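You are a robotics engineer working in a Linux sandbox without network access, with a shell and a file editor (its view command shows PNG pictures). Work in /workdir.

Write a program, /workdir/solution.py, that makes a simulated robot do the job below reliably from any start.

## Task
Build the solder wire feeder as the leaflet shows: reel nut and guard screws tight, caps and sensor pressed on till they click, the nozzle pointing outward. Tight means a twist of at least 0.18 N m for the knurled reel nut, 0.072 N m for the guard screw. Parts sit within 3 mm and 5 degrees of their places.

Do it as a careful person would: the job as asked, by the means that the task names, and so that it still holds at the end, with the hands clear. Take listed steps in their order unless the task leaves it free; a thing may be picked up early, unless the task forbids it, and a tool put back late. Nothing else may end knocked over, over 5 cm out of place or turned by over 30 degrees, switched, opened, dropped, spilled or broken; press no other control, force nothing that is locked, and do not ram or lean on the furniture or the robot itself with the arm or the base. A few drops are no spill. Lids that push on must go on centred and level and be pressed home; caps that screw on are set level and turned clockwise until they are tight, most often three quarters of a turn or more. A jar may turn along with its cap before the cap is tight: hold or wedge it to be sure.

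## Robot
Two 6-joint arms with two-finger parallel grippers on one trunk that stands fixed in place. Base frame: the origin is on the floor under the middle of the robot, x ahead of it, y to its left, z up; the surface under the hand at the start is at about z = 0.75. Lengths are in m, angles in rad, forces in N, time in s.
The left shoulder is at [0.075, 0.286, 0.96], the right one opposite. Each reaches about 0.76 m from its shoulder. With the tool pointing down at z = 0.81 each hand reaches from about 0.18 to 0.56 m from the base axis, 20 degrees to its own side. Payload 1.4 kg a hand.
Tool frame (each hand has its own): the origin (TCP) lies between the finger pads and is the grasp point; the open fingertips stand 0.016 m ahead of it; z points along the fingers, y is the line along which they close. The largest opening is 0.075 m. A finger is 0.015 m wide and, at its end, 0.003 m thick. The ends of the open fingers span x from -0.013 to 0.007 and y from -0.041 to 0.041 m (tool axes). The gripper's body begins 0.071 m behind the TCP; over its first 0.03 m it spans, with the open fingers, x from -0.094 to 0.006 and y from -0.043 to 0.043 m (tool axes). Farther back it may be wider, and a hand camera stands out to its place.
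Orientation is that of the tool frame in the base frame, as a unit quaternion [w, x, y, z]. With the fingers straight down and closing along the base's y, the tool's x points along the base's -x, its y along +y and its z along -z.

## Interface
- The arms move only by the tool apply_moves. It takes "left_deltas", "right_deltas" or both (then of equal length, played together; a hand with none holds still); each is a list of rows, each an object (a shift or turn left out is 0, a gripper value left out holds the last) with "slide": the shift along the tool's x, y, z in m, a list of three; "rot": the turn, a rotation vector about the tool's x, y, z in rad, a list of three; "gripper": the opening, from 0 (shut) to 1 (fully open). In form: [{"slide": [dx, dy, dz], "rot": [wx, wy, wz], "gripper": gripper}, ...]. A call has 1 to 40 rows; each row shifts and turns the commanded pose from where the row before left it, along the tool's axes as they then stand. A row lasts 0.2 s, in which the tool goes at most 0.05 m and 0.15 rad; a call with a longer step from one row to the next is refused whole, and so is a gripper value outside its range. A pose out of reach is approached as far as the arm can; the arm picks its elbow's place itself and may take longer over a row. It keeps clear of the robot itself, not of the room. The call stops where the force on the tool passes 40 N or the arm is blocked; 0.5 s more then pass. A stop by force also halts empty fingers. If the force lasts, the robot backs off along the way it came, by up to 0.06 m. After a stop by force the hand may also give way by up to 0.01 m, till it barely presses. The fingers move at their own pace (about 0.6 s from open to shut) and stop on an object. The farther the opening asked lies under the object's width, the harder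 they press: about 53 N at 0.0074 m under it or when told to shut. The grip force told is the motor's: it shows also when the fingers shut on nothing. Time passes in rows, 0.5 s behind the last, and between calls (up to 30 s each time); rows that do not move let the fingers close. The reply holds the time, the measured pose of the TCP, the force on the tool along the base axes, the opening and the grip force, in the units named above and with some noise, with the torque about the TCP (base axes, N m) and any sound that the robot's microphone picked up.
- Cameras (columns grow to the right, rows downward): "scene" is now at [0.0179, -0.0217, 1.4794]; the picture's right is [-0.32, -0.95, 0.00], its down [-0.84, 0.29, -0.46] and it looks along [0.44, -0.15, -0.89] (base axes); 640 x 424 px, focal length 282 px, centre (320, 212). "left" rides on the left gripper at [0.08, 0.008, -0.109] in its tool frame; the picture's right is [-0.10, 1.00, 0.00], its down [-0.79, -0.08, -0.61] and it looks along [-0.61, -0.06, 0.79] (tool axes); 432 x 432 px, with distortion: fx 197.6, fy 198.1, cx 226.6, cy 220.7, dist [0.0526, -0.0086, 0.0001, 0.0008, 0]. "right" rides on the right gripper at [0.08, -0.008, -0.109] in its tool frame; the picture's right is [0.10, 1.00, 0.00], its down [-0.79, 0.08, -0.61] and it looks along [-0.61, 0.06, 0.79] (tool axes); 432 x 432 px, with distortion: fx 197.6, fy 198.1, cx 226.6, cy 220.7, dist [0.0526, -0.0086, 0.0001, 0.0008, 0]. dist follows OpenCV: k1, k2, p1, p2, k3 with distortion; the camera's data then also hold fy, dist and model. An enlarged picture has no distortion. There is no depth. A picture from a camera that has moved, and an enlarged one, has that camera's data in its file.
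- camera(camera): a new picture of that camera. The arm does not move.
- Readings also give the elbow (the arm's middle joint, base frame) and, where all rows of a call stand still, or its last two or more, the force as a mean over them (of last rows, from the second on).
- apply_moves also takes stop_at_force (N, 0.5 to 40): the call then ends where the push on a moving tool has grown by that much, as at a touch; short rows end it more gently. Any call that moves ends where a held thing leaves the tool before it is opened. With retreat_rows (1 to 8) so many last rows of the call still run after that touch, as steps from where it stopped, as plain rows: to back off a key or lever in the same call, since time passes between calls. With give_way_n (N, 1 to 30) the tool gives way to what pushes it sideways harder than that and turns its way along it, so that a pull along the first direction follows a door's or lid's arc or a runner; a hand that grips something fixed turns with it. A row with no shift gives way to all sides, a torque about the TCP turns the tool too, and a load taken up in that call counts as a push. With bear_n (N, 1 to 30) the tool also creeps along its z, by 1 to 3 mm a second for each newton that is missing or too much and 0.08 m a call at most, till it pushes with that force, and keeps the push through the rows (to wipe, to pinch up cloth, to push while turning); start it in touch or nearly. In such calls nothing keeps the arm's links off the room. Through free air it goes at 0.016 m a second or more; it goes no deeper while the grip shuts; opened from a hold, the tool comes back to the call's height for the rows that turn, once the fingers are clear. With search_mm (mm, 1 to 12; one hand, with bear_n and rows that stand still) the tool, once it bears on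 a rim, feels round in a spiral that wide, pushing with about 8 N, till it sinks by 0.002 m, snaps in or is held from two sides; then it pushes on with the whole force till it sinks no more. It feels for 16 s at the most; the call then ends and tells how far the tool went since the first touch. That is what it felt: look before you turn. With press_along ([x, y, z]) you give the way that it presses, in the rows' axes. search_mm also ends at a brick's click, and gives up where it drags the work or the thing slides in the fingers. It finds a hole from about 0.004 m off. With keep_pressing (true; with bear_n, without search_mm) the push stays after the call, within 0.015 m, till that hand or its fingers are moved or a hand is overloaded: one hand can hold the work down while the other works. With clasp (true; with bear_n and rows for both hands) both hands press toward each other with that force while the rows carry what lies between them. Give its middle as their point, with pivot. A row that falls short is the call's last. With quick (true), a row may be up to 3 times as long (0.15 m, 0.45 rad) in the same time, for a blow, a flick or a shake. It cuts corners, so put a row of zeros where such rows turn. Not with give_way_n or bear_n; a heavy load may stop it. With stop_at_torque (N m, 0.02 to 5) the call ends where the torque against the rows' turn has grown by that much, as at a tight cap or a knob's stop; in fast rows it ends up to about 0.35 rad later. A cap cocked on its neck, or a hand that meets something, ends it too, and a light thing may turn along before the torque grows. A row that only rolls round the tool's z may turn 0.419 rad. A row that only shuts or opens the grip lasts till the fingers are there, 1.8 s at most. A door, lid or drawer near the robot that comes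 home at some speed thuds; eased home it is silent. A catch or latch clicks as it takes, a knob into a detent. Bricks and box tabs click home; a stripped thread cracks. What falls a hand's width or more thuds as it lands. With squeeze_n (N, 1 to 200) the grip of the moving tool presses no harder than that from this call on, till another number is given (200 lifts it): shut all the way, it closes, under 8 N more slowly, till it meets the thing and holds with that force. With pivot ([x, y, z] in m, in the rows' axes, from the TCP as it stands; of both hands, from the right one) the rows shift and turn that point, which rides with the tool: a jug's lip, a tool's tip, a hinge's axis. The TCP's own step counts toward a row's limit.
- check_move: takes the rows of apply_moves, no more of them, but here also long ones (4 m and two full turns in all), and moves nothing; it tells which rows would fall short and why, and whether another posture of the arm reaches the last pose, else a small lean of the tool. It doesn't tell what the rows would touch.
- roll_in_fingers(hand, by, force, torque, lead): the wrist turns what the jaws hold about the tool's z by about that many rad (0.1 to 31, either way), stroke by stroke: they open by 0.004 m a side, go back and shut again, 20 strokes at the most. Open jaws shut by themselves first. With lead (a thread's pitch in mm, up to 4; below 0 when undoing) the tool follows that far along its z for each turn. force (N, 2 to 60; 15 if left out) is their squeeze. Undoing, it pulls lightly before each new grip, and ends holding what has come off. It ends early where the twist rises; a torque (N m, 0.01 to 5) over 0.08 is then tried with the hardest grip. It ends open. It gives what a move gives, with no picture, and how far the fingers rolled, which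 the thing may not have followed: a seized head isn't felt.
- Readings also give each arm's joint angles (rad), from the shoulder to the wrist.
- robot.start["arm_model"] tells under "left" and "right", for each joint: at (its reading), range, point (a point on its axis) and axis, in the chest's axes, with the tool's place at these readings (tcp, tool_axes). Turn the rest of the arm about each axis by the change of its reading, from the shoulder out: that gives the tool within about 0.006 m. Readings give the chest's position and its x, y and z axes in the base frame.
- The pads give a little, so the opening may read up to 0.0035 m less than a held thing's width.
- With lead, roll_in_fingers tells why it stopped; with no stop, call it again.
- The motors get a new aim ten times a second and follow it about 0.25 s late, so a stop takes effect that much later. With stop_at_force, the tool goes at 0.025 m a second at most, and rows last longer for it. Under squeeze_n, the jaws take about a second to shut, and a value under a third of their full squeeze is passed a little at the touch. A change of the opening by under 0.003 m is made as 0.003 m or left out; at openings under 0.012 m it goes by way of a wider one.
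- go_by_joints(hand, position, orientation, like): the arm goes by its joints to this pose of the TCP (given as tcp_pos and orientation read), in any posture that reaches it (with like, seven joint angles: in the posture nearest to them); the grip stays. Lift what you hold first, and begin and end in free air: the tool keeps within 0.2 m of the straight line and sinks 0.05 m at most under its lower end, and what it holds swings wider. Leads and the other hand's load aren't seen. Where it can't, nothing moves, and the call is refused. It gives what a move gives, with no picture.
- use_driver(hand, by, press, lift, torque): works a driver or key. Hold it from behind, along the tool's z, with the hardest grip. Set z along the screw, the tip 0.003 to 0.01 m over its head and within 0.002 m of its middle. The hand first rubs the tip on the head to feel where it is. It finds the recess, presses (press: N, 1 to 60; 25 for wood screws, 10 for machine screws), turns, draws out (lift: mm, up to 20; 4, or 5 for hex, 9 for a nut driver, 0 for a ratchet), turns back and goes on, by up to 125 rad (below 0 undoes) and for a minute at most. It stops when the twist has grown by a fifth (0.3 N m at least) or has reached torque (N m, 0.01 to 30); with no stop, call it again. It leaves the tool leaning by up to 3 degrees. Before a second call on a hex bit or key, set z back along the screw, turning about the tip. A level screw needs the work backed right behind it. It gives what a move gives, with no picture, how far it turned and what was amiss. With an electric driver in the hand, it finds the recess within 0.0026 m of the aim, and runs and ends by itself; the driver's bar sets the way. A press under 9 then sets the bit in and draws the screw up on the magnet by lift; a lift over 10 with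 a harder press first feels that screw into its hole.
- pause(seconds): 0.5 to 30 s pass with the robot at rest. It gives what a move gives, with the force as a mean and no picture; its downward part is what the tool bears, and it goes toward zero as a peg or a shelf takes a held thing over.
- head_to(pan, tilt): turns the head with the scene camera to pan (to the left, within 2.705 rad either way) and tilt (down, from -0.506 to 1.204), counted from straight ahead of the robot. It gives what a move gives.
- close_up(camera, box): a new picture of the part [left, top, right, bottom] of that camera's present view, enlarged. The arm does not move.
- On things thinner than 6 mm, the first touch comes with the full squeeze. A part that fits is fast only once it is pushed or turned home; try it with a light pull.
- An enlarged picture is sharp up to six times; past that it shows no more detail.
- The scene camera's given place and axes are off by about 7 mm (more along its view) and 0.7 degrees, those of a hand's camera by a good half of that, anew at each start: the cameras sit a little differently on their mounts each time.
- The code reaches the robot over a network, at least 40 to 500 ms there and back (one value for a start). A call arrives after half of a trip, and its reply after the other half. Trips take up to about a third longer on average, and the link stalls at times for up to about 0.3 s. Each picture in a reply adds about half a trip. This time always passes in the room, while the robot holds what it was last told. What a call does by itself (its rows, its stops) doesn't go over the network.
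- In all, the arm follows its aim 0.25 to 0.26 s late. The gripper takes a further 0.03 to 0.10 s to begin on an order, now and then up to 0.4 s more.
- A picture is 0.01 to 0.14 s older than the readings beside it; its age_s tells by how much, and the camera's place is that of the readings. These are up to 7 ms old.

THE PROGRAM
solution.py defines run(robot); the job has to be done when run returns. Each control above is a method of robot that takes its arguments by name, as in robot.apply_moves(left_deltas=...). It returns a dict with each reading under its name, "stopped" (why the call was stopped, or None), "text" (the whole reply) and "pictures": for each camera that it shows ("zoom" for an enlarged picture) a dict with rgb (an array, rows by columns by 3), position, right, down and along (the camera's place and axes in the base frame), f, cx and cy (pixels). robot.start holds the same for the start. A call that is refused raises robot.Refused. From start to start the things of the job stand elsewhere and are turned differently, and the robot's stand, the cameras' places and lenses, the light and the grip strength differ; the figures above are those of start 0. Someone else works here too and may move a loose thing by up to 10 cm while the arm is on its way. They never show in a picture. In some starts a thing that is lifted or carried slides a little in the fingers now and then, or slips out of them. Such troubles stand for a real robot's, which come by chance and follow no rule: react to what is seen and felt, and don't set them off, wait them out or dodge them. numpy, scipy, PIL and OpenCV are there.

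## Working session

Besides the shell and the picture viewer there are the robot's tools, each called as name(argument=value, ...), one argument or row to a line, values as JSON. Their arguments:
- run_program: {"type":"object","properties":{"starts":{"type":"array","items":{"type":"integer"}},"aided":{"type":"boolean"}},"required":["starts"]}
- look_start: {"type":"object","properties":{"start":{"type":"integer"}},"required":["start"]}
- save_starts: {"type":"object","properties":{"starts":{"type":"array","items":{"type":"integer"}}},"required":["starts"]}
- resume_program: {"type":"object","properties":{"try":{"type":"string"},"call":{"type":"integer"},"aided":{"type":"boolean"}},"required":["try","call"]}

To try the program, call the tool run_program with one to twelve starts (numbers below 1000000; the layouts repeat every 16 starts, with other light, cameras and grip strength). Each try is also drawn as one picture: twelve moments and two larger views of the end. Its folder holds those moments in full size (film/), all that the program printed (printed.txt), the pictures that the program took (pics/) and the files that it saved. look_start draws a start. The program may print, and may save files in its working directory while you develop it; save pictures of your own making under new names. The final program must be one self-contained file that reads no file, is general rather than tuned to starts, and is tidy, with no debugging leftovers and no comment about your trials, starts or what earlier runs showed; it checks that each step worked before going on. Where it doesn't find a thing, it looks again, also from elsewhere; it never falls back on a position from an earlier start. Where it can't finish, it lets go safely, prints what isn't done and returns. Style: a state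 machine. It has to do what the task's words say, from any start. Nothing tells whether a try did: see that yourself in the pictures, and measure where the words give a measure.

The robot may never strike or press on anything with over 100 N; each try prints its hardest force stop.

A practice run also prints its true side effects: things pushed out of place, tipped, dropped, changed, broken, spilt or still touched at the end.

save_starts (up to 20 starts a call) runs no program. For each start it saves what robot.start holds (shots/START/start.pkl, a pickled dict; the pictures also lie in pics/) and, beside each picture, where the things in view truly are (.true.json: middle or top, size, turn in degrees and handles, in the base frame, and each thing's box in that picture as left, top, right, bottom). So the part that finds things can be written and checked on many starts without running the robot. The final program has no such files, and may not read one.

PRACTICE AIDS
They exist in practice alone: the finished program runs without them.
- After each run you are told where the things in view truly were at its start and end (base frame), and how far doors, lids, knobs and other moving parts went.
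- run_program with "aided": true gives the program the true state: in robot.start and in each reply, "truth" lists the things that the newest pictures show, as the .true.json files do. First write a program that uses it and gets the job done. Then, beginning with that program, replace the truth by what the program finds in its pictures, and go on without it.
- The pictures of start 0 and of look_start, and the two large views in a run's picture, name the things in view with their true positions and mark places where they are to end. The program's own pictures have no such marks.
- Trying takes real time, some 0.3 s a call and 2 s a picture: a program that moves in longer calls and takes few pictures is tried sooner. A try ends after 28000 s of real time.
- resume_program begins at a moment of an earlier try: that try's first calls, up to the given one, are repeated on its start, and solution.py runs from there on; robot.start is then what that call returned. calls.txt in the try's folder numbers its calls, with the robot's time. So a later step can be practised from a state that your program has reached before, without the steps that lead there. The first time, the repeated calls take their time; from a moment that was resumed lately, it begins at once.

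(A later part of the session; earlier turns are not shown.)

```bash
cd /workdir && cat src/d_models.py src/h_plan.py
```

```text
# ---------------------------------------------------------------- the kit (mm)

DECK = 46
SPINDLE, CONNECTOR, INLET_POCKET, NOZZLE_POCKET = (-76, 0), (-24, 0), (10, 0), (84, 0)
ROUND_SHAFT, HEX_SHAFT = (46, -12.3), (46, 12.3)
POSTS = (46, -36), (46, 36)


def chassis_shape():
    solids = [np.vstack([rectangle(230, 96, DECK - 0.8, corner=5), rectangle(228.4, 94.4, DECK, corner=4.2)]),
              cylinder(28, DECK, DECK + 2, SPINDLE), cylinder(16, DECK, DECK + 54.5, SPINDLE, 1),
              cylinder(8, DECK + 52.5, DECK + 66, SPINDLE, 1), block(7.7, 13.6, DECK, DECK + 8, CONNECTOR, 0.8)]
    marks = [rectangle(16.2, 24.2, DECK, at) for at in (INLET_POCKET, NOZZLE_POCKET)]
    marks.append(circle(6, DECK + 66.01, SPINDLE))
    for shaft, post in zip((ROUND_SHAFT, HEX_SHAFT), POSTS):
        solids += [cylinder(14, DECK, DECK + 4, shaft), cylinder(7, DECK, DECK + 23.5, shaft, 1),
                   np.vstack([circle(10, DECK, post), cylinder(10, DECK, DECK + 32.5, post, 1)])]
        marks += [circle(5.3, DECK + 32.5, post), circle(5, DECK + 23.5, shaft)]
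    return Shape(solids, marks, [block(226, 92, 0, DECK - 2)], spacing=1.5)


def finger_shape(side):
    """One finger in the tool frame, with the jaws shut."""
    seam = [(-30.1, 0.7, -10.8), (4.8, 0.7, -10.8), (5.2, 2, -10.8), (5.2, 7.7, -10.8), (-26.1, 5.7, -10.8)]
    tip = [(4.8, -0.1, 16), (-5.5, -0.1, 16), (5.1, 1.3, 16.7), (5.1, 2.9, 16.7), (-5.5, 2.9, 16.1), (-18.5, 0.3, 4.2)]
    root = [(-52.7, 1.6, -40), (4.8, 1.6, -40), (5.2, 2.9, -40), (5.2, 19.8, -40), (-48.7, 13.8, -40)]
    return [np.array(seam + end) * (1, side, 1) + (2.2, 0, 0) for end in (tip, root)]


@lru_cache(64)
def jaws_shape(width):
    """The fingers at an opening in mm; their bases and the gripper's body only hide things."""
    bases = [np.vstack([rectangle(72, 18, -40, (-28, side * (width / 2 + 11))),
                        rectangle(72, 38, -56, (-28, side * (width / 2 + 19))),
                        rectangle(72, 60, -71, (-28, side * (width / 2 + 5)))]) for side in (1, -1)]
    shape = Shape([solid + (0, side * width / 2, 0) for side in (1, -1) for solid in finger_shape(side)],
                  hidden=bases + [block(102, 90, -110, -60, (-43, 0))], spacing=0.7)
    shape.keep((abs(shape.point[:, 2] + 10.8 * MM) > 1e-6) & (shape.point[:, 2] > -34 * MM))
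    return shape


def ring_shape(diameter, height, bevel, *rims):
    marks = [circle(rim, height) for rim in rims] + [circle(rim, 0)[::-1] for rim in rims]
    return Shape([cylinder(diameter, 0, height, bevel=bevel)], marks)


def along_x(points, z):
    """Points given about the z axis, laid along a level axis at that height."""
    return apply(shift(0, 0, z) @ ry(pi / 2), points)


CHASSIS = chassis_shape()
DECK_PLATE = Shape([block(230, 96, DECK - 1, DECK)], spacing=3)
TOOL_STAND = Shape([block(70, 191, 0, 71, (0, -42)), block(42, 42, 117, 226, (0, 0), 4, 6),
                    cylinder(29, 95, 197, (0, -83), 5, 16), block(33, 83, 0, 20, (-100, -7), 1.5),
                    block(22, 111, 0, 2, (-100, -7))], spacing=2.5)


def upright(frame):
    return frame[2, 2] > 0.9


ROUND = 24
X, Y = np.eye(3)[:2]


class Kind:
    """A kind of part, upright on its origin.

    colour: typical log ratios of green to red, green to blue and brightness, against the bench's.
    folds: in how many turned places it looks and works the same.
    holds: the line along which the fingers close (None for any diameter), the width there and the place that
    comes 5 mm behind the fingertips; the best first.
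    rests: which of its axes may point up when it lies about, the usual one first.
    tilt_cost: how much it matters that the hand is upright when it is fitted."""

    def __init__(self, name, shape, colour, folds, holds, rests=(UP, X), tilt_cost=2.0):
        self.name, self.shape, self.colour, self.folds = name, shape, np.array(colour), folds
        self.holds = [(axis, width * MM, np.array(place) * MM) for axis, width, place in holds]
        self.ups, self.tilt_cost = [unit(np.array(up, float)) for up in rests], tilt_cost
        self.rests = [self.resting(up) for up in self.ups]

    def yaws(self, frame):
        """The turns to try when looking for it in that rest."""
        return radians(np.arange(0, 360 / self.folds - 4 if upright(frame) else 360, 6 if self.shape.radius > 0.05 else 12))

    def mismatch(self, colour):
        """How far a colour is from this kind's; about 1 is usual."""
        spread = (0.09, 0.09, 0.3) + 0.2 * abs(self.colour - (-0.47, -0.11, 0)) * (1, 1, 0)
        return norm((colour - self.colour) / spread)

    def resting(self, up):
        """Its pose when it lies over the origin with that axis up."""
        frame = pose(turn_onto(up, UP)) @ shift(*-self.shape.middle)
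        return shift(0, 0, -apply(frame, self.shape.cloud)[:, 2].min()) @ frame

    def nearest_turn(self, frame, other):
        """Of the poses that look the same as this one, that nearest to the other."""
        turn = frame[:3, :3].T @ other[:3, :3]
        spin = np.arctan2(turn[1, 0] - turn[0, 1], turn[0, 0] + turn[1, 1]) * (abs(frame[2, 2]) > 0.9)
        return frame @ rz(spin if self.folds == ROUND else spin - wrap(spin, 2 * pi / self.folds))

    def closings(self, up):
        """The holds, with their ranks, whose fingers close level when it lies in that rest."""
        diameters = apply(rz(radians(np.arange(0, 180, 15))), X) if abs(up[2]) > 0.9 else [unit(np.cross(up, UP))]
        return [(rank, line, width, place) for rank, (axis, width, place) in enumerate(self.holds)
                for line in (diameters if axis is None else [axis]) if abs(line @ up) < 0.25]

    def steadiness(self, up, axis):
        """How far it can lean about a level axis in that rest and still fall back."""
        rest = self.resting(up)
        cloud = apply(rest, self.shape.cloud)
        foot = cloud[cloud[:, 2] < 0.3 * MM] @ np.cross(axis, UP)
        return np.arctan2(np.ptp(foot) / 2, apply(rest, self.shape.middle)[2])

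    def rests_from(self, up):
        """The known rest nearest to that one, and those that it may be turned into on the way to upright."""
        now = max(self.ups, key=lambda other: other @ up)
        return [now] + [other for other in self.ups if other[2] > now[2] + 0.1]


def ring(name, shape, colour, depth, folds=ROUND, **more):
    diameter = (shape.high - shape.low)[0] / MM
    return Kind(name, shape, colour, folds, [(None, diameter, (0, 0, depth))], **more)


DISC = ring("brake disc", ring_shape(40.2, 8, 0.4, 18), (-0.83, 0.21, -0.13), 6.8)
COLLAR = ring("collar", ring_shape(32.2, 10, 0.6, 18), (-0.78, -0.78, 0), 7.2)
NUT = ring("reel nut", ring_shape(27.7, 15, 0.7, 10.2, 26.9), (-0.48, -0.15, -0.85), 9)
PINCH_ROLLER = ring("pinch roller", ring_shape(24, 12, 0.8, 9, 14.7), (-1.2, -0.05, -0.24), 7.5)
DRIVE_ROLLER = ring("drive roller", Shape([cylinder(23.7, 0, 12, bevel=0.3)], [
    circle(11.8, 12, sides=6), circle(23.05, 12), circle(11.8, 0, sides=6)[::-1]]), (-0.63, 0.75, 0), 7.5, 6)
REEL = ring("reel", Shape([cylinder(56, 34, 36, bevel=0.3), cylinder(56, 0, 2, bevel=0.3), cylinder(47.5, 2, 34)],
                          [circle(18.2, 36), circle(18.2, 0)[::-1]]), (-0.48, -0.09, 0.7), 33)
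CAP = ring("roller cap", Shape([np.vstack([circle(12.6, 0), circle(13.2, 0.3), circle(13.2, 8.9), circle(10.8, 10.1)])],
                               [circle(10.8, 10.1), circle(8.5, 0)[::-1]], spacing=0.7),
           (-0.47, -0.11, 0.58), 7.5, rests=(UP, X, -UP))
INLET = Kind("inlet guide", Shape([block(14, 22, 0, 28, bevel=0.7, corner=0.7)],
                                  [along_x(circle(diameter, side * 7)[::side], 19.5)
                                   for diameter, side in product((7.2, 2.5), (1, -1))], boxes=1), (-0.68, 1.25, 0), 2,
             [(X, 14, (0, 0, 19)), (Y, 22, (0, 0, 19)), (UP, 28, (0, 0, 14))], (UP, X, Y, -UP))
NOZZLE = Kind("nozzle", Shape([block(14, 22, 0, 28, bevel=0.7, corner=0.7),
                               along_x(np.vstack([circle(5, 10, sides=16), circle(2.4, 30, sides=16)]), 19.5)],
                              hidden=[along_x(cylinder(9, 7, 10, sides=6), 19.5)], boxes=1), (-0.44, -0.12, -0.62), 1,
              [(Y, 22, (0, 0, 19)), (UP, 28, (0, 0, 14)), (X, 14, (0, 0, 29.5)), (X, 14, (0, 0, 6))],
              (UP, (-0.62, 0, 0.78), X, Y, -Y, (-0.3, 0, -0.95), -UP))
SENSOR = Kind("sensor", Shape([block(16, 28, 0, 12, bevel=0.7, corner=0.7)] +
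                              [block(16, 10, 12, 22, (0, y), 1.1, 1.1) for y in (9, -9)],
                              [circle(3.1, 22.2, (0, y)) for y in (9, -9)], boxes=3), (-0.46, -0.14, 0.23), 2,
              [(X, 16, (0, 0, 11)), (Y, 28, (0, 0, 11)), (UP, 22, (0, 0, 11))], (X, UP, Y, -UP))
GUARD = Kind("guard", Shape([block(46, 92, 0, 8, bevel=0.3, corner=4.7)],
                            [rectangle(28, 44.4, 8), rectangle(28, 44.4, 0)[::-1]] +
                            [circle(5.4, 8, (0, y)) for y in (36, -36)] +
                            [circle(11, 0, (0, y))[::-1] for y in (36, -36)]), (-1.0, 0.72, 0.04), 2,
             [(X, 46, (0, 0, 7)), (Y, 23.8, (0, 34.1, 7)), (Y, 23.8, (0, -34.1, 7))], (UP, X, -UP))
SCREW = Kind("guard screw", Shape([np.vstack([circle(d, z, sides=16) for d, z in ((9.1, 12), (9.1, 14.9), (7.4, 16))]),
                                   np.vstack([circle(3.3, 0), circle(4.9, 0.9), circle(4.9, 12)])],
                                  [circle(7.4, 16), circle(5.9, 16)], spacing=0.5), (-0.36, -0.09, 0.06), ROUND,
             [(None, 9, (0, 0, 14.6)), (UP, 16.5, (0, 0, 8))], [(1, 0, 0.2), -UP], tilt_cost=0.6)


class Step:
    """A part's place on the chassis. Heights are those of its foot, in mm over the deck.

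    It meets the chassis at entry, where it may be off by play, is let go at release and ends at seat: by itself,
    pressed till it clicks, or turned down a thread of that pitch to that torque with the fingertips just over floor."""

    def __init__(self, kind, at, entry, seat, play=1.8, clicks=False, release=None, floor=0, pitch=0.0, torque=0.0,
                 squeeze=0):
        self.kind, self.at, self.clicks, self.torque, self.squeeze = kind, at, clicks, torque, squeeze
        self.entry, self.seat, self.play, self.floor, self.pitch = np.multiply((entry, seat, play, floor, pitch), MM)
        self.release = self.seat if release is None else release * MM
        self.shallow = self.entry - self.release < 3.5 * MM
        self.rise = (66 * MM if at == SPINDLE else self.entry) - self.release + 0.012 + min(kind.shape.high[0], 0.014)

    def place(self, chassis, height):
        return chassis @ shift(*np.multiply((*self.at, DECK), MM)) @ shift(z=height)

    def goals(self, chassis):
        return self.place(chassis, self.release) @ rz(np.arange(self.kind.folds) * 2 * pi / self.kind.folds)


SCREWS = [Step(SCREW, post, 38, 26, 1.1, release=34, floor=38, pitch=0.8, torque=0.12, squeeze=25) for post in POSTS]
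REEL_NUT = Step(NUT, SPINDLE, 66, 56, 1.2, release=63, floor=65, pitch=1.25, torque=0.3, squeeze=15)
# The leaflet's order. A threaded part comes up twice: to be set on and to be tightened.
STEPS = [Step(PINCH_ROLLER, ROUND_SHAFT, 23.5, 4), Step(DRIVE_ROLLER, HEX_SHAFT, 23.5, 4, 1.2),
         Step(CAP, ROUND_SHAFT, 23.5, 16.5, 1.3, clicks=True), Step(CAP, HEX_SHAFT, 23.5, 16.5, 1.3, clicks=True),
         Step(SENSOR, CONNECTOR, 8, 0, 1.0, clicks=True), Step(INLET, INLET_POCKET, 0, -8),
         Step(NOZZLE, NOZZLE_POCKET, 0, -8), Step(GUARD, (46, 0), 32.5, 30, 1.0), *SCREWS, *SCREWS,
         Step(DISC, SPINDLE, 54.5, 2), Step(REEL, SPINDLE, 54.5, 10), Step(COLLAR, SPINDLE, 54.5, 46),
         REEL_NUT, REEL_NUT]
# ---------------------------------------------------------------- planning the moves of a part

TILTS = radians([-30, -20, -10, 0, 10, 20, 28, 35, 40, 44])
FINGER_GAP = 4.5 * MM
PICK_RISE = 0.035
STAGING_COST = 2.5


def pinch(centre, azimuth, tilt, tips, lean=0.0, opening=0.0):
    """Tool poses that have the ends of the pads about a point and the lowest fingertip at that height."""
    tool = rz(azimuth) @ rx(lean) @ pointing(0, tilt)
    across = np.clip(1.5 + 6.5 * np.asarray(tilt), -3, 6.3)[..., None] * MM
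    tool[..., :3, 3] = centre - across * tool[..., :3, 0] - 15 * MM * tool[..., :3, 2]
    tool[..., 2, 3] += tips - apply(tool, fingers(opening, FINGERTIP))[..., 2].min(-1)
    return tool


class Grips:
    """The ways to hold a kind of part in one rest: tool poses in the part's frame, the widths held and their costs."""

    def __init__(self, kind, up):
        self.kind, self.up, self.rest = kind, up, kind.resting(up)
        tools, widths, tolls = [], [], []
        for rank, line, width, place in kind.closings(up):
            centre = apply(self.rest, place)
            tips = max(centre[2] - 5 * MM, 0.8 * MM)
            for side, tilt in product((pi / 2, -pi / 2), TILTS):
                tool = inv(self.rest) @ pinch(centre, heading(self.rest[:3, :3] @ line) + side, tilt, tips)
                if not kind.shape.juts_into(apply(tool, fingers(width + 2 * MM))):
                    tools.append(tool)
                    widths.append(width)
                    tolls.append((0, 0.2, 1)[min(rank, 2)] + 4 * (kind is SCREW) * max(tilt - 0.35, 0))
        self.poses, self.widths, self.tolls = np.array(tools).reshape(-1, 4, 4), np.array(widths), np.array(tolls)

    def set_down(self, up):
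        """Which grips can stand the part in that rest, and the part's poses as they let go, leaning if need be."""
        rest, chosen, leaning = self.kind.resting(up), [], []
        for index, tool in enumerate(rest @ self.poses):
            tilt = np.arctan2(-tool[2, 0], -tool[2, 2])
            lean = tilt - np.clip(tilt, TILTS[0], max(TILTS[-1], 0.7 + tool[2, 3] / 0.15))
            frame = pose(rot(lean * tool[:3, 1])) @ rest
            if abs(tool[2, 1]) < 0.05 and abs(lean) < 0.6 * self.kind.steadiness(up, tool[:3, 1]) + 1e-3:
                chosen.append(index)
                leaning.append(grounded(self.kind.shape, frame, 0.0))
        return np.array(chosen, int), np.array(leaning).reshape(-1, 4, 4)


class Move:
    """One carry: the arm, its grip, and where the part goes; rest is how it will lie if that is on the bench.

    askew is a pose from which the fingers take the part at a slant, so that it shifts as they close."""

    def __init__(self, cost, arm=None, grip=None, width=0.0, goal=None, rest=None, askew=None):
        self.cost, self.arm, self.grip, self.width = cost, arm, grip, width
        self.goal, self.rest, self.askew = goal, rest, askew

    @property
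    def opening(self):
        return self.width + 2 * FINGER_GAP

    @property
    def approach(self):
        return self.grip if self.askew is None else self.askew


class Planner:
    """Finds the next carry that brings a part to one of its goals, by way of spots on the bench where needed.

    barred lists the poses, as (arm, tool pose), at which something has gone wrong."""

    def __init__(self, arms, relief, kind, goals, rise, spots, barred=()):
        self.arms, self.relief, self.kind, self.goals, self.rise = arms, relief, kind, goals, rise
        self.spots, self.barred = spots, barred

    def cost(self, arm, tools, opening, rise):
        cost = self.relief.cost(arm, tools, opening, rise)
        for other, tool in self.barred:
            alike = (norm(tools[..., :3, 3] - tool[:3, 3], axis=-1) < 0.02) & (norm(tools - tool, axis=(-2, -1)) < 0.5)
            cost += 1.5 * alike * (other is arm)
        return cost

    def costs(self, arm, frames, grips, rise, chosen=slice(None)):
        """Per frame of the part and per grip."""
        tools, widths = frames @ grips.poses[chosen], grips.widths[chosen]
        cost = np.full(tools.shape[:2], np.inf)
        for width in np.unique(widths):
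            same = widths == width
            cost[:, same] = self.cost(arm, tools[:, same], width + 2 * FINGER_GAP, rise)
        return cost + grips.tolls[chosen] / 2 + 0.25 * np.arccos(-tools[..., 2, 2].clip(-1, 1))

    def mounting(self, arm, grips):
        """Per grip, the best move that ends at a goal."""
        if not len(self.goals):
            return [Move(np.inf)] * len(grips.poses)
        cost = self.costs(arm, self.goals[:, None], grips, self.rise)
        tilts = np.arccos(-(self.goals[0] @ grips.poses)[:, 2, 2].clip(-1, 1))
        cost += self.kind.tilt_cost * tilts ** 2 + self.want_of_turn(cost)
        return [Move(column.min(), arm, grip, width, self.goals[column.argmin()])
                for column, grip, width in zip(cost.T, grips.poses, grips.widths)]

    def want_of_turn(self, cost):
        """What it costs at each goal that the hand can't turn on clockwise from there, as the nut needs."""
        return (self.kind is NUT) * np.mean([np.roll(cost, k, axis=0) > 3 for k in range(1, 10)], axis=0) * 3

    def places(self, up):
        same_all_round = self.kind.folds == ROUND and abs(up[2]) > 0.9
        yaws = rz(radians(np.arange(0, 1 if same_all_round else 60 if self.kind.folds == 6 else 360, 20)))
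        return np.array([shift(*spot) @ yaw for spot in self.spots for yaw in yaws])

    def plan(self, frame):
        """The first move of the cheapest way from that pose."""
        ups = self.kind.rests_from(frame[2, :3])
        grips = [Grips(self.kind, up) for up in ups]
        onward = {(arm, 0): self.mounting(arm, grips[0]) for arm in self.arms}
        here = {arm: self.costs(arm, frame[None, None], grips[0], PICK_RISE)[0] for arm in self.arms}

        def best():
            cost, move = min(((cost + move.cost, move) for arm in self.arms
                              for cost, move in zip(here[arm], onward[arm, 0])),
                             key=lambda one: one[0], default=(np.inf, Move(np.inf)))
            return Move(cost, move.arm, move.grip, move.width, move.goal, move.rest)

        if best().cost > STAGING_COST + 1 and len(self.spots):
            onward.update({(arm, k): self.mounting(arm, grips[k]) for arm in self.arms for k in range(1, len(ups))})
            self.add_staging(grips, onward)
        return best()

    def add_staging(self, grips, onward):
        """Improve the moves onward from each grip by those that set the part down and take it anew."""
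        places = [self.places(one.up) for one in grips]
        take = {(arm, k): self.costs(arm, (places[k] @ one.rest)[:, None], one, PICK_RISE)
                for arm in self.arms for k, one in enumerate(grips)}
        puts = []
        for (k, one), (j, other) in product(enumerate(grips), repeat=2):
            chosen, leaning = one.set_down(other.up)
            if len(chosen) and (j == k or other.up[2] > one.up[2] + 0.1):
                lean = np.arccos((leaning[:, 2, :3] @ other.up).clip(-1, 1))
                for arm in self.arms:
                    cost = take[arm, k] if j == k else self.costs(arm, places[j][:, None] @ leaning, one, PICK_RISE, chosen)
                    puts.append((arm, k, j, chosen, leaning, cost + STAGING_COST + 2 * lean))
        for _ in range(3):
            worth = [np.min([(take[arm, k] + [move.cost for move in onward[arm, k]]).min(1, initial=np.inf)
                             for arm in self.arms], axis=0) for k in range(len(grips))]
            for arm, k, j, chosen, leaning, cost in puts:
                for index, frame, column in zip(chosen, leaning, cost.T + worth[j]):
                    if column.min() < onward[arm, k][index].cost:
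                        place = places[j][column.argmin()]
                        onward[arm, k][index] = Move(column.min(), arm, grips[k].poses[index], grips[k].widths[index],
                                                     place @ frame, place @ grips[j].rest)

    def snatch(self, frame):
        """The best grip, askew and leaning if need be, that merely gets the part out of an awkward place.

        For this the relief has to include the part itself."""
        random, level, moves = np.random.default_rng(len(self.barred)), self.relief.level, [Move(np.inf)]
        closings = self.kind.closings(self.kind.rests_from(frame[2, :3])[0])
        height, count = apply(frame, self.kind.shape.cloud)[:, 2].max() - level, 100000 // len(closings)
        for (rank, line, width, place), spare in product(closings, np.array([-3, 2, 9]) * MM):
            centre, opening = apply(frame, place), min(width + spare + 2 * FINGER_GAP, FULLY_OPEN)
            azimuth = heading(frame[:3, :3] @ line) + random.choice((pi / 2, -pi / 2), count)
            yaw, lean = random.normal(0, (0.4, 0.2), (count, 2)).T
            tilt = random.uniform(TILTS[0] - 0.1, TILTS[-1] + 0.1, count).clip(TILTS[0], TILTS[-1])
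            tips = level + 0.8 * MM + 0.6 * height * random.random(count) ** 2
            tools = pinch(centre, azimuth + yaw, tilt, tips, lean, opening)
            upper = (tips - level + (opening + width) / 2 * sin(abs(lean))) / height
            toll = np.where((upper < 0.62) & (abs(yaw) < 0.8), 2 * abs(yaw) + 3 * abs(lean) + 6 * upper ** 2, np.inf)
            for arm in self.arms:
                cost = self.cost(arm, tools, opening, PICK_RISE) + toll
                k = cost.argmin()
                grip = inv(frame) @ pinch(centre, azimuth[k], tilt[k], tips[k])
                moves.append(Move(cost[k] + 0.3 * rank + 0.5 * (spare < 0), arm, grip, width + spare,
                                  askew=inv(frame) @ tools[k]))
        return min(moves, key=lambda move: move.cost)

    def mount_as_held(self, move):
        """The best move to a goal with the part as it now sits in the fingers."""
        arm, grip = move.arm, inv(move.arm.held)
        tools = self.goals @ grip
        cost = self.cost(arm, shift(z=2 * MM) @ tools, move.opening, self.rise)
        cost += self.want_of_turn(cost) + [gap(tool, arm.tool)[1] for tool in tools]
        return Move(cost.min(), arm, grip, move.width, self.goals[cost.argmin()])

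    def put_down(self, move, up):
        """The best move that sets the part on the bench as it now sits in the fingers; it lay with that axis up."""
        arm, shape, moves = move.arm, self.kind.shape, [Move(np.inf)]
        places = np.array([shift(*spot) @ yaw for spot in self.spots for yaw in rz(radians(np.arange(0, 360, 20)))])
        for tilt, rest in product(TILTS, self.kind.rests_from(up)) if len(places) else ():
            tool = pointing(0, tilt)
            cloud, middle = apply(tool @ arm.held, shape.cloud), apply(tool @ arm.held, shape.middle)
            low = min(cloud[:, 2].min(), apply(tool, FINGER)[:, 2].min() - MM)
            tools = places @ shift(-middle[0], -middle[1], -low) @ tool
            cost = self.cost(arm, tools, move.opening, PICK_RISE) + 4 * norm(tools[:, :3, 3] - arm.tool[:3, 3], axis=1)
            goal = tools[cost.argmin()] @ arm.held
            lying = turned(goal, pose(turn_onto(goal[:3, :3] @ rest, UP)), apply(goal, shape.middle))
            lying = grounded(shape, lying, self.relief.level)
            moves.append(Move(cost.min() + 8 * gap(goal, lying)[1], arm, inv(arm.held), move.width, goal, lying))
        return min(moves, key=lambda one: one.cost)


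class Turning:
    """The longest clockwise stroke that an arm can make, at one tilt, about the vertical through a point."""

    def __init__(self, arm, relief, point, width, tilt):
        self.arm, self.point, self.width, self.tool = arm, point, width, pinch(2 * MM * UP, 0, tilt, 0)
        self.opening, self.done, self.snug = width + 2 * FINGER_GAP, 0.0, False
        step = radians(5)
        azimuths = -step * np.arange(72)
        free = relief.cost(arm, shift(*point + 4.5 * MM * UP) @ rz(azimuths) @ self.tool, self.opening, 0.025) < 2.5
        runs = [np.argmin(np.r_[np.roll(free, -k), False]) for k in range(72)]
        reach = step * (max(runs) - 1)
        self.span = min(reach - 2 * step, radians(200))
        self.first = azimuths[np.argmax(runs)] - (reach - self.span) / 2
        self.worth = self.span - abs(tilt) if self.span > 0.3 else -np.inf

    def at(self, angle, rise=0.0):
        return shift(*self.point + rise * UP) @ rz(self.first - angle) @ self.tool

    def angle(self):
        """How far into the stroke the hand stands."""
        return wrap(self.first - heading((self.arm.tool @ inv(self.tool))[:, 0]) - self.span / 2) + self.span / 2

    def arc(self, angles, rises):
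        return self.arm.nearest(np.array([self.at(*place) for place in zip(np.linspace(*angles, 24), np.linspace(*rises, 24))]))


def free_spots(relief, bench, radius, count=12):
    """Places on the bench with room for a part, spread over where the hands work best."""
    x, y = np.meshgrid(np.arange(0.22, 0.53, 0.01), np.arange(-0.56, 0.5, 0.01))
    spots = np.c_[x.ravel(), y.ravel(), 0 * x.ravel() + relief.level]
    taken = relief.layers[6] > relief.level + MM
    room = cv2.distanceTransform(np.uint8(~taken), cv2.DIST_L2, 5) * relief.CELLS[6]
    room = room[tuple(np.int32((spots[:, :2] - relief.CORNER) / relief.CELLS[6]).T)] - radius
    inland = np.array([cv2.pointPolygonTest(np.float32(bench[:, :2]), spot[:2], True) for spot in spots]) - radius
    worth = room.clip(None, 0.05) + inland.clip(None, 0.06) / 2 - norm((spots[:, :2] - (0.3, 0)) * (0.3, 0.1), axis=1)
    worth[(room < 0.008) | (inland < 0.02)] = -np.inf
    chosen = []
    while len(chosen) < count and worth.max() > -np.inf:
        chosen.append(spots[worth.argmax()])
        worth[norm(spots - chosen[-1], axis=1) < 0.07] = -np.inf
    return chosen
```

```bash
cd /workdir && cat dev_tail.py lg.py build.py src/g_room.py
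```

```text
# ================================================================ DEV
import pickle, io, base64, time, traceback, os, zlib
np.set_printoptions(precision=1, suppress=True, linewidth=200)
_print = print
KINDS = DISC, COLLAR, NUT, PINCH_ROLLER, DRIVE_ROLLER, REEL, CAP, INLET, NOZZLE, SENSOR, GUARD, SCREW
_carrying=Shape.carrying
def _carry(self,things):
    w=_carrying(self,things); w.load=[([k.shape for k in KINDS].index(s),p.tolist()) for s,p in things]; return w
Shape.carrying=_carry
class D: calls=0; log=open('log.txt','w'); fits=[]; job=None; n=0; shots=[]
def print(*a):
    D.log.write('[%d %.0fs] '%(D.calls,D.job.link.reply['time_s'] if D.job else 0)+' '.join('%.1fmm'%(x*1000) if isinstance(x,np.floating) else str(x) for x in a)+'\n'); D.log.flush()
def _names():
    return {**{id(k):('kind',i) for i,k in enumerate(KINDS)},**{id(k):('step',i) for i,k in enumerate(STEPS)},**{id(k.shape):('shape',i) for i,k in enumerate(KINDS)},id(CHASSIS):('g','CHASSIS'),id(TOOL_STAND):('g','TOOL_STAND'),id(DECK_PLATE):('g','DECK_PLATE'),
            **{id(v):('g',k) for k,v in globals().items() if isinstance(v,type) and v.__module__==__name__}}
def dumps(obj,robot=None):
    names=_names()
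    class P(pickle.Pickler):
        def persistent_id(self,o):
            if robot is not None and o is robot: return ('robot',0)
            if type(o) is Shape and hasattr(o,'load'): return ('asm',o.load)
            if type(o) is Shape and id(o) not in names: return ('jaws',getattr(o,'width',75))
            return names.get(id(o))
    f=io.BytesIO(); P(f).dump(obj); return f.getvalue()
def loads(b,robot=None):
    class U(pickle.Unpickler):
        def persistent_load(self,p):
            t,i=p
            return robot if t=='robot' else KINDS[i] if t=='kind' else STEPS[i] if t=='step' else KINDS[i].shape if t=='shape' else jaws_shape(i) if t=='jaws' else CHASSIS.carrying([(KINDS[k].shape,np.array(p)) for k,p in i]) if t=='asm' else globals()[i]
    return U(io.BytesIO(b)).load()
_js=jaws_shape
def jaws_shape(w):
    s=_js(w); s.width=w; return s
_call=Link.__call__
def _logged(self,control,**a):
    D.calls+=1
    r=_call(self,control,**a)
    extra=[l for l in r['text'].split('\n') if not any(l.startswith(p) for p in ('time_s','left_','right_','chest','head pan','left joints allow','right joints allow','stops so far','hardest press'))]
    if control not in('close_up','camera') and (r['stopped'] or extra) and 'torque grew' not in (r['stopped'] or ''): print('  ',control,{k:v for k,v in a.items() if 'deltas' not in k and k!='press_along'},'->',(' | '.join(extra) or r['stopped']).replace('; the commanded pose is now the measured one','')[:400])
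    if 'truth' in r: D.truth=r['truth']
    return r
Link.__call__=_logged
_look=Arm.look
def _looked(self,*a,**k):
    p=self.read; v=_look(self,*a,**k)
    v.tag=D.calls; v.tool=self.tool; v.width=self.width; return v
Arm.look=_looked
def keep_view(name,view,**data):
    if not hasattr(view,'tag'): return
    f='v%03d'%view.tag
    if not os.path.exists(f+'.jpg'): cv2.imwrite(f+'.jpg',np.uint8(view.rgb)[...,::-1],[cv2.IMWRITE_JPEG_QUALITY,98,cv2.IMWRITE_JPEG_SAMPLING_FACTOR,cv2.IMWRITE_JPEG_SAMPLING_FACTOR_444])
    D.shots.append(dict(data,name=name,tag=view.tag,f=view.f,cx=view.centre[0]+.5,cy=view.centre[1]+.5,camera=view.camera,tool=view.tool,width=view.width))
def delta(a,b,m=np.zeros(3),ax=np.eye(3)): return '%s %s'%((apply(a,m)-apply(b,m))@ax*1000,degrees(rotvec(a@inv(b)))@ax)
_fl=fit_lying
def fit_lying(view,kind,frame,span,others,*a,**k):
    s,T=_fl(view,kind,frame,span,others,*a,**k)
    if hasattr(view,'tag') and view.size[0]==432:
        print('   lying',kind.name,'%.2f'%s,delta(kind.nearest_turn(T,frame),frame,kind.shape.middle)); keep_view('lying',view,kind=kind,shape=kind.shape,start=frame,pose=T,others=others,q=s)
    return s,T
_fh=fit_held
def fit_held(view,kind,expected,tool,others,*a,**k):
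    F=_fh(view,kind,expected,tool,others,*a,**k)
    print('   held',kind.name,'%.2f w%.1f'%(F.quality,view.width*1000),delta(F.pose,expected,kind.shape.middle,tool[:3,:3])); keep_view('held',view,kind=kind,shape=kind.shape,start=expected,pose=F.pose,others=others,q=F.quality)
    return F
_Fi=Fit.__init__
def _fi(self,views,shape,start,leeway,others=(),*a,**k):
    _Fi(self,views,shape,start,leeway,others,*a,**k); self.view=views[0]; self.args=dict(shape=shape,start=start,others=others); D.last=self
Fit.__init__=_fi
_learn=Calibration.learn
def _learned(self,arm,fit):
    print('   chassis',arm.name,'%.2f %d'%(fit.quality,fit.length),delta(fit.pose,self.chassis(),apply(inv(fit.pose),arm.tool[:3,3])))
    keep_view('chassis',fit.view,pose=fit.pose,q=fit.quality,**fit.args); _learn(self,arm,fit)
Calibration.learn=_learned
_sc=Cell.sight_chassis
def _sighted(self,*a,**k):
    r=_sc(self,*a,**k)
    if r is None: F=D.last; print('   chassis NOT SEEN %.2f %d'%(F.quality,F.length)); keep_view('nochassis',F.view,pose=F.pose,q=F.quality,**F.args)
    return r
Cell.sight_chassis=_sighted
_settle=Arm.settle
def _settled(self,goal,*a,**k):
    c=D.calls; r=_settle(self,goal,*a,**k); (r and D.calls-c<4) or print('   settle',D.calls-c,r,delta(self.tool,goal)); return r
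Arm.settle=_settled
def tilt_of(T): return round(degrees(np.arctan2(-T[2,0],-T[2,2])))
RESUME=None; SKIP=True; D.troubles=[]
Link.clicks=0
def hook(job,state): return state
def run(robot):
    if RESUME:
        D.calls,name,job=loads(zlib.decompress(base64.b64decode(RESUME)),robot); job.link.reply={**job.link.reply,**robot.start}; state=getattr(job,name)
    else: job=Job(robot); state=job.begin
    D.job=job; states={}; t0=time.time()
    try:
        while state:
            state=hook(job,state)
            if not state: break
            name=state.__name__; txt=''
            if name=='pick': m=job.move; txt='%s %s cost %.1f %s tilt %d>%d %s'%(job.part.kind.name,job.part.pose[:3,3]*1000,m.cost,m.arm.name,tilt_of(job.part.pose@m.approach),0 if m.goal is None else tilt_of(m.goal@m.grip),'SNATCH %d'%degrees(gap(m.askew,m.grip)[1]) if m.goal is None else 'mount' if m.rest is None else 'stage %s'%(m.rest[:2,3]*1000))
            if name not in('stroke','choose'): print(name.upper(),txt)
            if getattr(job,'picture',None) is None:
                keep=job.link.reply; job.link.reply={k:v for k,v in keep.items() if k not in('pictures','truth','arm_model')}; states[D.calls,name]=zlib.compress(dumps((D.calls,name,job),robot)); job.link.reply=keep
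            state=job.advance(state)
            if state and state.__name__=='give_up': print('TROUBLE',job.trouble); D.troubles.append(str(job.trouble))
            if state and state.__name__=='finish' and job.trouble and SKIP and job.todo and len(D.troubles)<4 and job.hiding is not None:
                job.trouble=None; s=job.todo.pop(0); job.todo=[t for t in job.todo if t is not s]; state=job.choose
            if name in('take_stock','search'): print('   stock',len(job.loose),'missing',[k.name for k in job.missing()])
    except Exception as e:
        print(traceback.format_exc()); _print('ERROR',repr(e))
    finally:
        open('views.pkl','wb').write(dumps(D.shots)); pickle.dump(states,open('states.pkl','wb'))
        _print(D.troubles,'left',len(job.todo),'calls',D.calls,'sim %.0fs real %.0fs'%(job.link.reply['time_s'],time.time()-t0))
import sys,re,glob
# lg.py RUN [from to]  : full lines in range;  without range: one line per pick
f=glob.glob('/workdir/runs/%s*/log.txt'%sys.argv[1])[0]; L=[l for l in re.sub(r'( \| )?(stops so far|hardest press)[^|\n]*?(?= \||\n)','',open(f).read()).replace('->  | ','-> ').split('\n') if not l.endswith('-> ')]
def sq(s): return re.sub(r'\[ +','[',re.sub(r' +',' ',s)).replace('-0. ','0 ').replace('. ',' ').replace('.]',']').replace(' ]',']')
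if sys.argv[2:]:
    for l in L:
        m=re.match(r'\[(\d+) (\d+)s\]',l)
        if not m or int(sys.argv[2])<=int(m.group(1))<=int(sys.argv[3]): print(sq(re.sub(r'^\[(\d+) \d+s\]',r'\1',l))[:230])
else:
    out=''; n=0
    for l in L:
        m=re.match(r'\[(\d+) (\d+)s\] (.*)',l)
        if not m: out+='\n'+l if l else ''; continue
        c,t,r=m.groups(); w=r.split()
        if n and w[0]!='turned': out+=' (%d strokes %s)'%(n,last); n=0
        if w[0]=='turned': n+=1; last=w[3]
        elif w[0]=='PICK': out+='\n%s %ss %s'%(c,t,re.sub(r'\[.*?\] cost ','',r[5:],count=1).replace('right tilt ','r').replace('left tilt ','l').replace(' mount',''))
        elif w[0]=='FASTEN': out+='\n%s %ss FASTEN'%(c,t)
        elif w[0] in('MISS','LOST','SURVEY','REPLAN','SET_ASIDE','GIVE_UP'): out+=' %s@%s'%(w[0],c)
        elif w[0] in('INSERT','SEARCH'): out+=' '+w[0][0]
        elif w[0]=='TROUBLE' or w[0]=='The': out+=' '+r
        elif w[0]=='seated': out+=' seat'+w[1]+'/'+re.search(r'\[(.*?)\]',r).group(1).split()[2]
        elif w[0]=='turning': out+=' '+' '.join(w[1:])
        elif w[0]=='stock' and '[]' not in r: out+=' '+r.split('missing')[1]
        elif 'NOT SEEN' in r: out+=' NOCHASSIS@'+c
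        elif w[0] in('lying','held') and float(re.search(r' (\d\.\d\d)',r).group(1))<.6: out+=' %s%s@%s'%(w[0],re.search(r' (\d\.\d\d)',r).group(1),c)
        elif '->' in r: out+=' snap%s'%re.search(r'\d+',r).group() if r.endswith('heard: snap') and 'bear' in r else ' search@'+c if 'search_mm' in r else ' {%s@%s}'%(r.split('->')[1].strip()[:70],c)
    print(sq(out))
import sys,glob,pickle,base64
# build.py            final program
# build.py dev [exp.py] [RUNDIR CALL STATE]
src=''.join(open(f).read().rstrip('\n')+'\n\n\n' for f in sorted(glob.glob('/workdir/src/[a-z]_*.py'))).rstrip('\n')+'\n'
a=sys.argv[1:]
if a:
    src+=open('/workdir/dev_tail.py').read(); a=a[1:]
    if a and a[0].endswith('.py'): src+=open(a[0]).read(); a=a[1:]
    if a:
        S=pickle.load(open(glob.glob(f'/workdir/runs/{a[0]}*/states.pkl')[0],'rb')); k=[k for k in S if k[0]==int(a[1]) and (len(a)<3 or k[1]==a[2])][0]
        src+='RESUME=%r\n'%base64.b64encode(S[k]).decode(); print('resume',k)
open('/workdir/solution.py','w').write(src); compile(src,'s','exec'); print(len(src.split('\n')),'lines')
# ---------------------------------------------------------------- keeping clear

def finger_points():
    """Points on the two faces of the finger on the +y side, with the jaws shut."""
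    points = []
    for z in (16, 13, 9, 4, -1, -6, -11, -17, -23, -29, -35, -41, -48, -56):
        back = np.interp(z, (-56, -40, -11, 4, 16), (-64, -51, -28, -16.5, -3.3))
        thick = np.interp(z, (-56, -40, -11, 16), (38, 20, 8, 3))
        points += [(x, y, z) for x in np.linspace(back, 7.4, int((7.4 - back) / 6.5) + 2) for y in (0, thick)]
    return np.array(points) * MM


def box_points(low, high):
    """Points on the faces of a box."""
    grid = np.stack(np.meshgrid(*(np.linspace(a, b, int((b - a) / 17) + 2) for a, b in zip(low, high))), -1)
    points = grid.reshape(-1, 3)
    return points[((points == low) | (points == high)).any(1)] * MM


FINGER = finger_points()
FINGERTIP = FINGER[FINGER[:, 2] > 15 * MM]
BODY = np.vstack([box_points((-90, -40, -105), (4, 40, -71)), box_points((-90, -40, -52), (-60, 40, -52)),
                  box_points((-72, -28, -240), (-16, 28, -120)), box_points((76, -20, -135), (102, 20, -109)),
                  box_points((10, -10, -135), (70, 10, -135))])
WRIST_MOTOR = np.vstack([along_x(circle(74, x, sides=10), -74) for x in (45, 65, 85, 105)]) * MM
UNDERSIDE = np.vstack([circle(100, 0, sides=8), circle(70, -35, sides=6), (0, 0, -50)]) * MM
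LINE_OF_SIGHT = np.linspace((10, 0, -12), (70, 0, -110), 14) * MM
TRUNK = Shape([block(390, 800, 0, 140, (-40, 0)), block(240, 500, 0, 700, (-120, 0))] +
              [cylinder(100, 0, 260, (60, y), sides=12) for y in (300, -300)], spacing=200)
TRUNK_POSE = shift(z=0.75)
WRIST_BALLS = np.array([(-44, 0, -200, 90), (-44, 0, -130, 102), (-75, 30, -80, 30), (-75, -30, -80, 30),
                        (-25, 0, -35, 51), (89, 0, -122, 25)]) * MM


def fingers(opening, points=FINGER):
    return np.vstack([(points + (0, opening / 2, 0)) * (1, side, 1) for side in (1, -1)])


def limb_points(arm, joints):
    """Points on the undersides of the wrist and of the front of the forearm."""
    forearm, wrist, _ = links(arm.side, joints)
    middles = np.concatenate([apply(forearm, np.outer((0.4, 0.6, 0.8, 1), FOREARM)),
                              apply(wrist, np.outer((0.5, 1), -WRIST_DROP * UP))], -2)
    undersides = (middles[..., None, :] + UNDERSIDE).reshape(len(joints), 6 * len(UNDERSIDE), 3)
    return np.hstack([undersides, apply(wrist, WRIST_MOTOR)])


def slabs_of(things):
    """Each solid of each thing as its outline from above and the height of its top."""
    solids = [apply(frame, solid) for shape, frame, *_ in things for solid in shape.corners]
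    return [(cv2.convexHull(np.float32(solid[:, :2]))[:, 0], solid[:, 2].max()) for solid in solids]


def slabs_of_clutter(view, mask, level):
    """Unknown patches in a picture, taken for heaps with steep sides."""
    mm = view.scale(view.on_level(view.size / 2, level)) * MM
    mask = grown(grown(mask, -3 * mm), 3 * mm)
    inside = cv2.distanceTransform(np.uint8(mask), cv2.DIST_L2, 3) / mm
    depths = 0, 5, 10, 20, 35, 55, 80, 110, 140
    return [(view.on_level(line[::3], level)[:, :2], level + 2.2 * upper * MM)
            for depth, upper in zip(depths, depths[1:]) for line in blobs(inside > depth, 20)]


class Relief:
    """How high things stand, on grids that widen them by 1, 3, 6, 12 and 24 mm."""

    CORNER, EXTENT = np.array([-0.1, -0.85]), np.array([1.1, 1.6])
    CELLS = {1: MM, 3: MM, 6: 2 * MM, 12: 4 * MM, 24: 8 * MM}

    def __init__(self, level, slabs):
        self.level, self.layers = level, {}
        for margin, cell in self.CELLS.items():
            heights = np.full(np.int32(self.EXTENT / cell), level + (margin > 6) * 4 * MM, np.float32)
            for outline, top in sorted(slabs, key=lambda slab: slab[1]):
                cv2.fillPoly(heights, [np.int32((outline - self.CORNER) / cell)[:, ::-1]], float(top + margin * MM / 2))
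            self.layers[margin] = cv2.dilate(heights, disc(round(margin * MM / cell)))

    def height(self, points, margin):
        layer = self.layers[margin]
        i, j = (((points[..., k] - self.CORNER[k]) / self.CELLS[margin]).astype(np.int32).clip(0, layer.shape[k] - 1)
                for k in (0, 1))
        return layer[i, j]

    def hit(self, points, margin):
        """For each cloud of points, whether one of them is within that margin of something."""
        return (self.height(points, margin) > points[..., 2]).any(-1)

    def crowding(self, tools, opening):
        """What it costs to have the gripper at each pose: nothing in the open, endless in a collision."""
        cost = np.zeros(len(tools))
        for points, tolls in ((BODY, {6: np.inf, 12: 2.0, 24: 0.3}), (fingers(opening), {1: np.inf, 3: 1.0, 6: 0.3}),
                              (LINE_OF_SIGHT, {1: 1.0})):
            for chosen in np.array_split(np.flatnonzero(cost < np.inf), len(tools) // 1000 + 1):
                cloud = apply(np.float32(tools[chosen]), points)
                for margin, toll in tolls.items():
                    cost[chosen] += np.where(self.hit(cloud, margin), toll, 0)
        return cost

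    def cost(self, arm, tools, opening, rise):
        """What it costs that arm to come down to each pose from that much above it."""
        flat = tools.reshape(-1, 4, 4)
        cost = np.maximum(strain(arm, flat), strain(arm, shift(z=rise) @ flat))
        reached = cost < np.inf
        cost[reached] += self.crowding(flat[reached], opening)
        clear = cost < np.inf
        limbs = limb_points(arm, arm.solve(flat[clear]))
        cost[clear] += np.where(self.hit(limbs, 12), np.inf, self.hit(limbs, 24))
        return cost.reshape(tools.shape[:-2])

    def roomy(self, tool, opening):
        """That opening, made wider if the fingers stay well clear of everything at that pose."""
        wider = np.minimum(opening + np.array([10, 5]) * MM, FULLY_OPEN)
        return next((one for one in wider if not self.hit(apply(shift(z=4 * MM) @ tool, fingers(one)), 6)), opening)

    def route(self, arm, goal, opening):
        """Legs of joint angles to the goal's: up, across and down, no higher and no farther drawn in than needed."""
        ends, best = np.array([arm.joints, goal]), (np.inf, None)
        load = apply(arm.held, arm.holding.shape.point[::5]) if arm.holding else np.zeros((0, 3))
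        hand = np.vstack([fingers(opening), load])
        drawn_in = np.c_[ends[:, 0], [PARKED[1:5]] * 2, ends[:, 5]]
        for stops, height in product(([], [1], [0], [0, 1]), self.level + np.array([0, 0.06, 0.085, 0.11, 0.14, 0.17, 0.2])):
            up, down = (ascent(arm, end, height) for end in ends)
            corners = [up[-1], *drawn_in[stops], down[-1]]
            across = np.vstack([np.linspace(a, b, 30) for a, b in zip(corners, corners[1:])])
            legs, hits = [up, across, down[::-1]], 0
            for leg, margins in zip(legs, ((1, 6, 6), (12, 24, 24), (1, 6, 6))):
                tools = arm.tool_at(leg)
                for points, margin in zip((apply(tools, hand), apply(tools, BODY), limb_points(arm, leg)), margins):
                    hits += self.hit(points, margin).sum() + 20 * self.hit(points, 1).sum()
            best = min(best, (hits, [leg for leg in legs if np.ptp(leg, axis=0).max() > 0.015] or legs[1:2]),
                       key=lambda one: one[0])
            if not hits:
                break
        return best[1]


def ascent(arm, joints, height):
    """Joint angles on the way straight up from these toward that height, as far as the elbow stays bent."""
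    tool = arm.tool_at(joints)
    way = arm.line(tool, shift(z=max(height - tool[2, 3], 0)) @ tool)
    way[0] = joints
    return way[way[:, 2] >= min(joints[2], 0.6)]


def room_from_trunk(arm, tools):
    """How far the wrist and the hand are from the plate under the arms and from the arm's own foot."""
    balls = apply(tools, WRIST_BALLS[:, :3])
    over_plate = norm((np.stack([balls[..., 0], abs(balls[..., 1]), balls[..., 2]], -1) - (0.165, 0.42, 0.87)).clip(0), axis=-1)
    beside_foot = norm(balls[..., :2] - shoulder(arm.side)[:2], axis=-1) - 0.051
    return (np.minimum(over_plate, beside_foot) - WRIST_BALLS[:, 3]).min(-1)


def strain(arm, tools):
    """What it costs an arm to hold each pose: more near its limits and on the far side, endless beyond them."""
    room, clear = slack(arm.solve(tools)), room_from_trunk(arm, tools)
    cost = np.exp(-room.clip(0) / (0.1, 0.1, 0.2, 0.06, 0.3, 0.15)) @ (1, 1, 3, 1, 1, 1) + np.exp(-clear.clip(0) / 0.01)
    return np.where((room.min(-1) > 0.03) & (clear > 0.002), cost + 4 * (arm.side * tools[..., 1, 3]).clip(0), np.inf)
```

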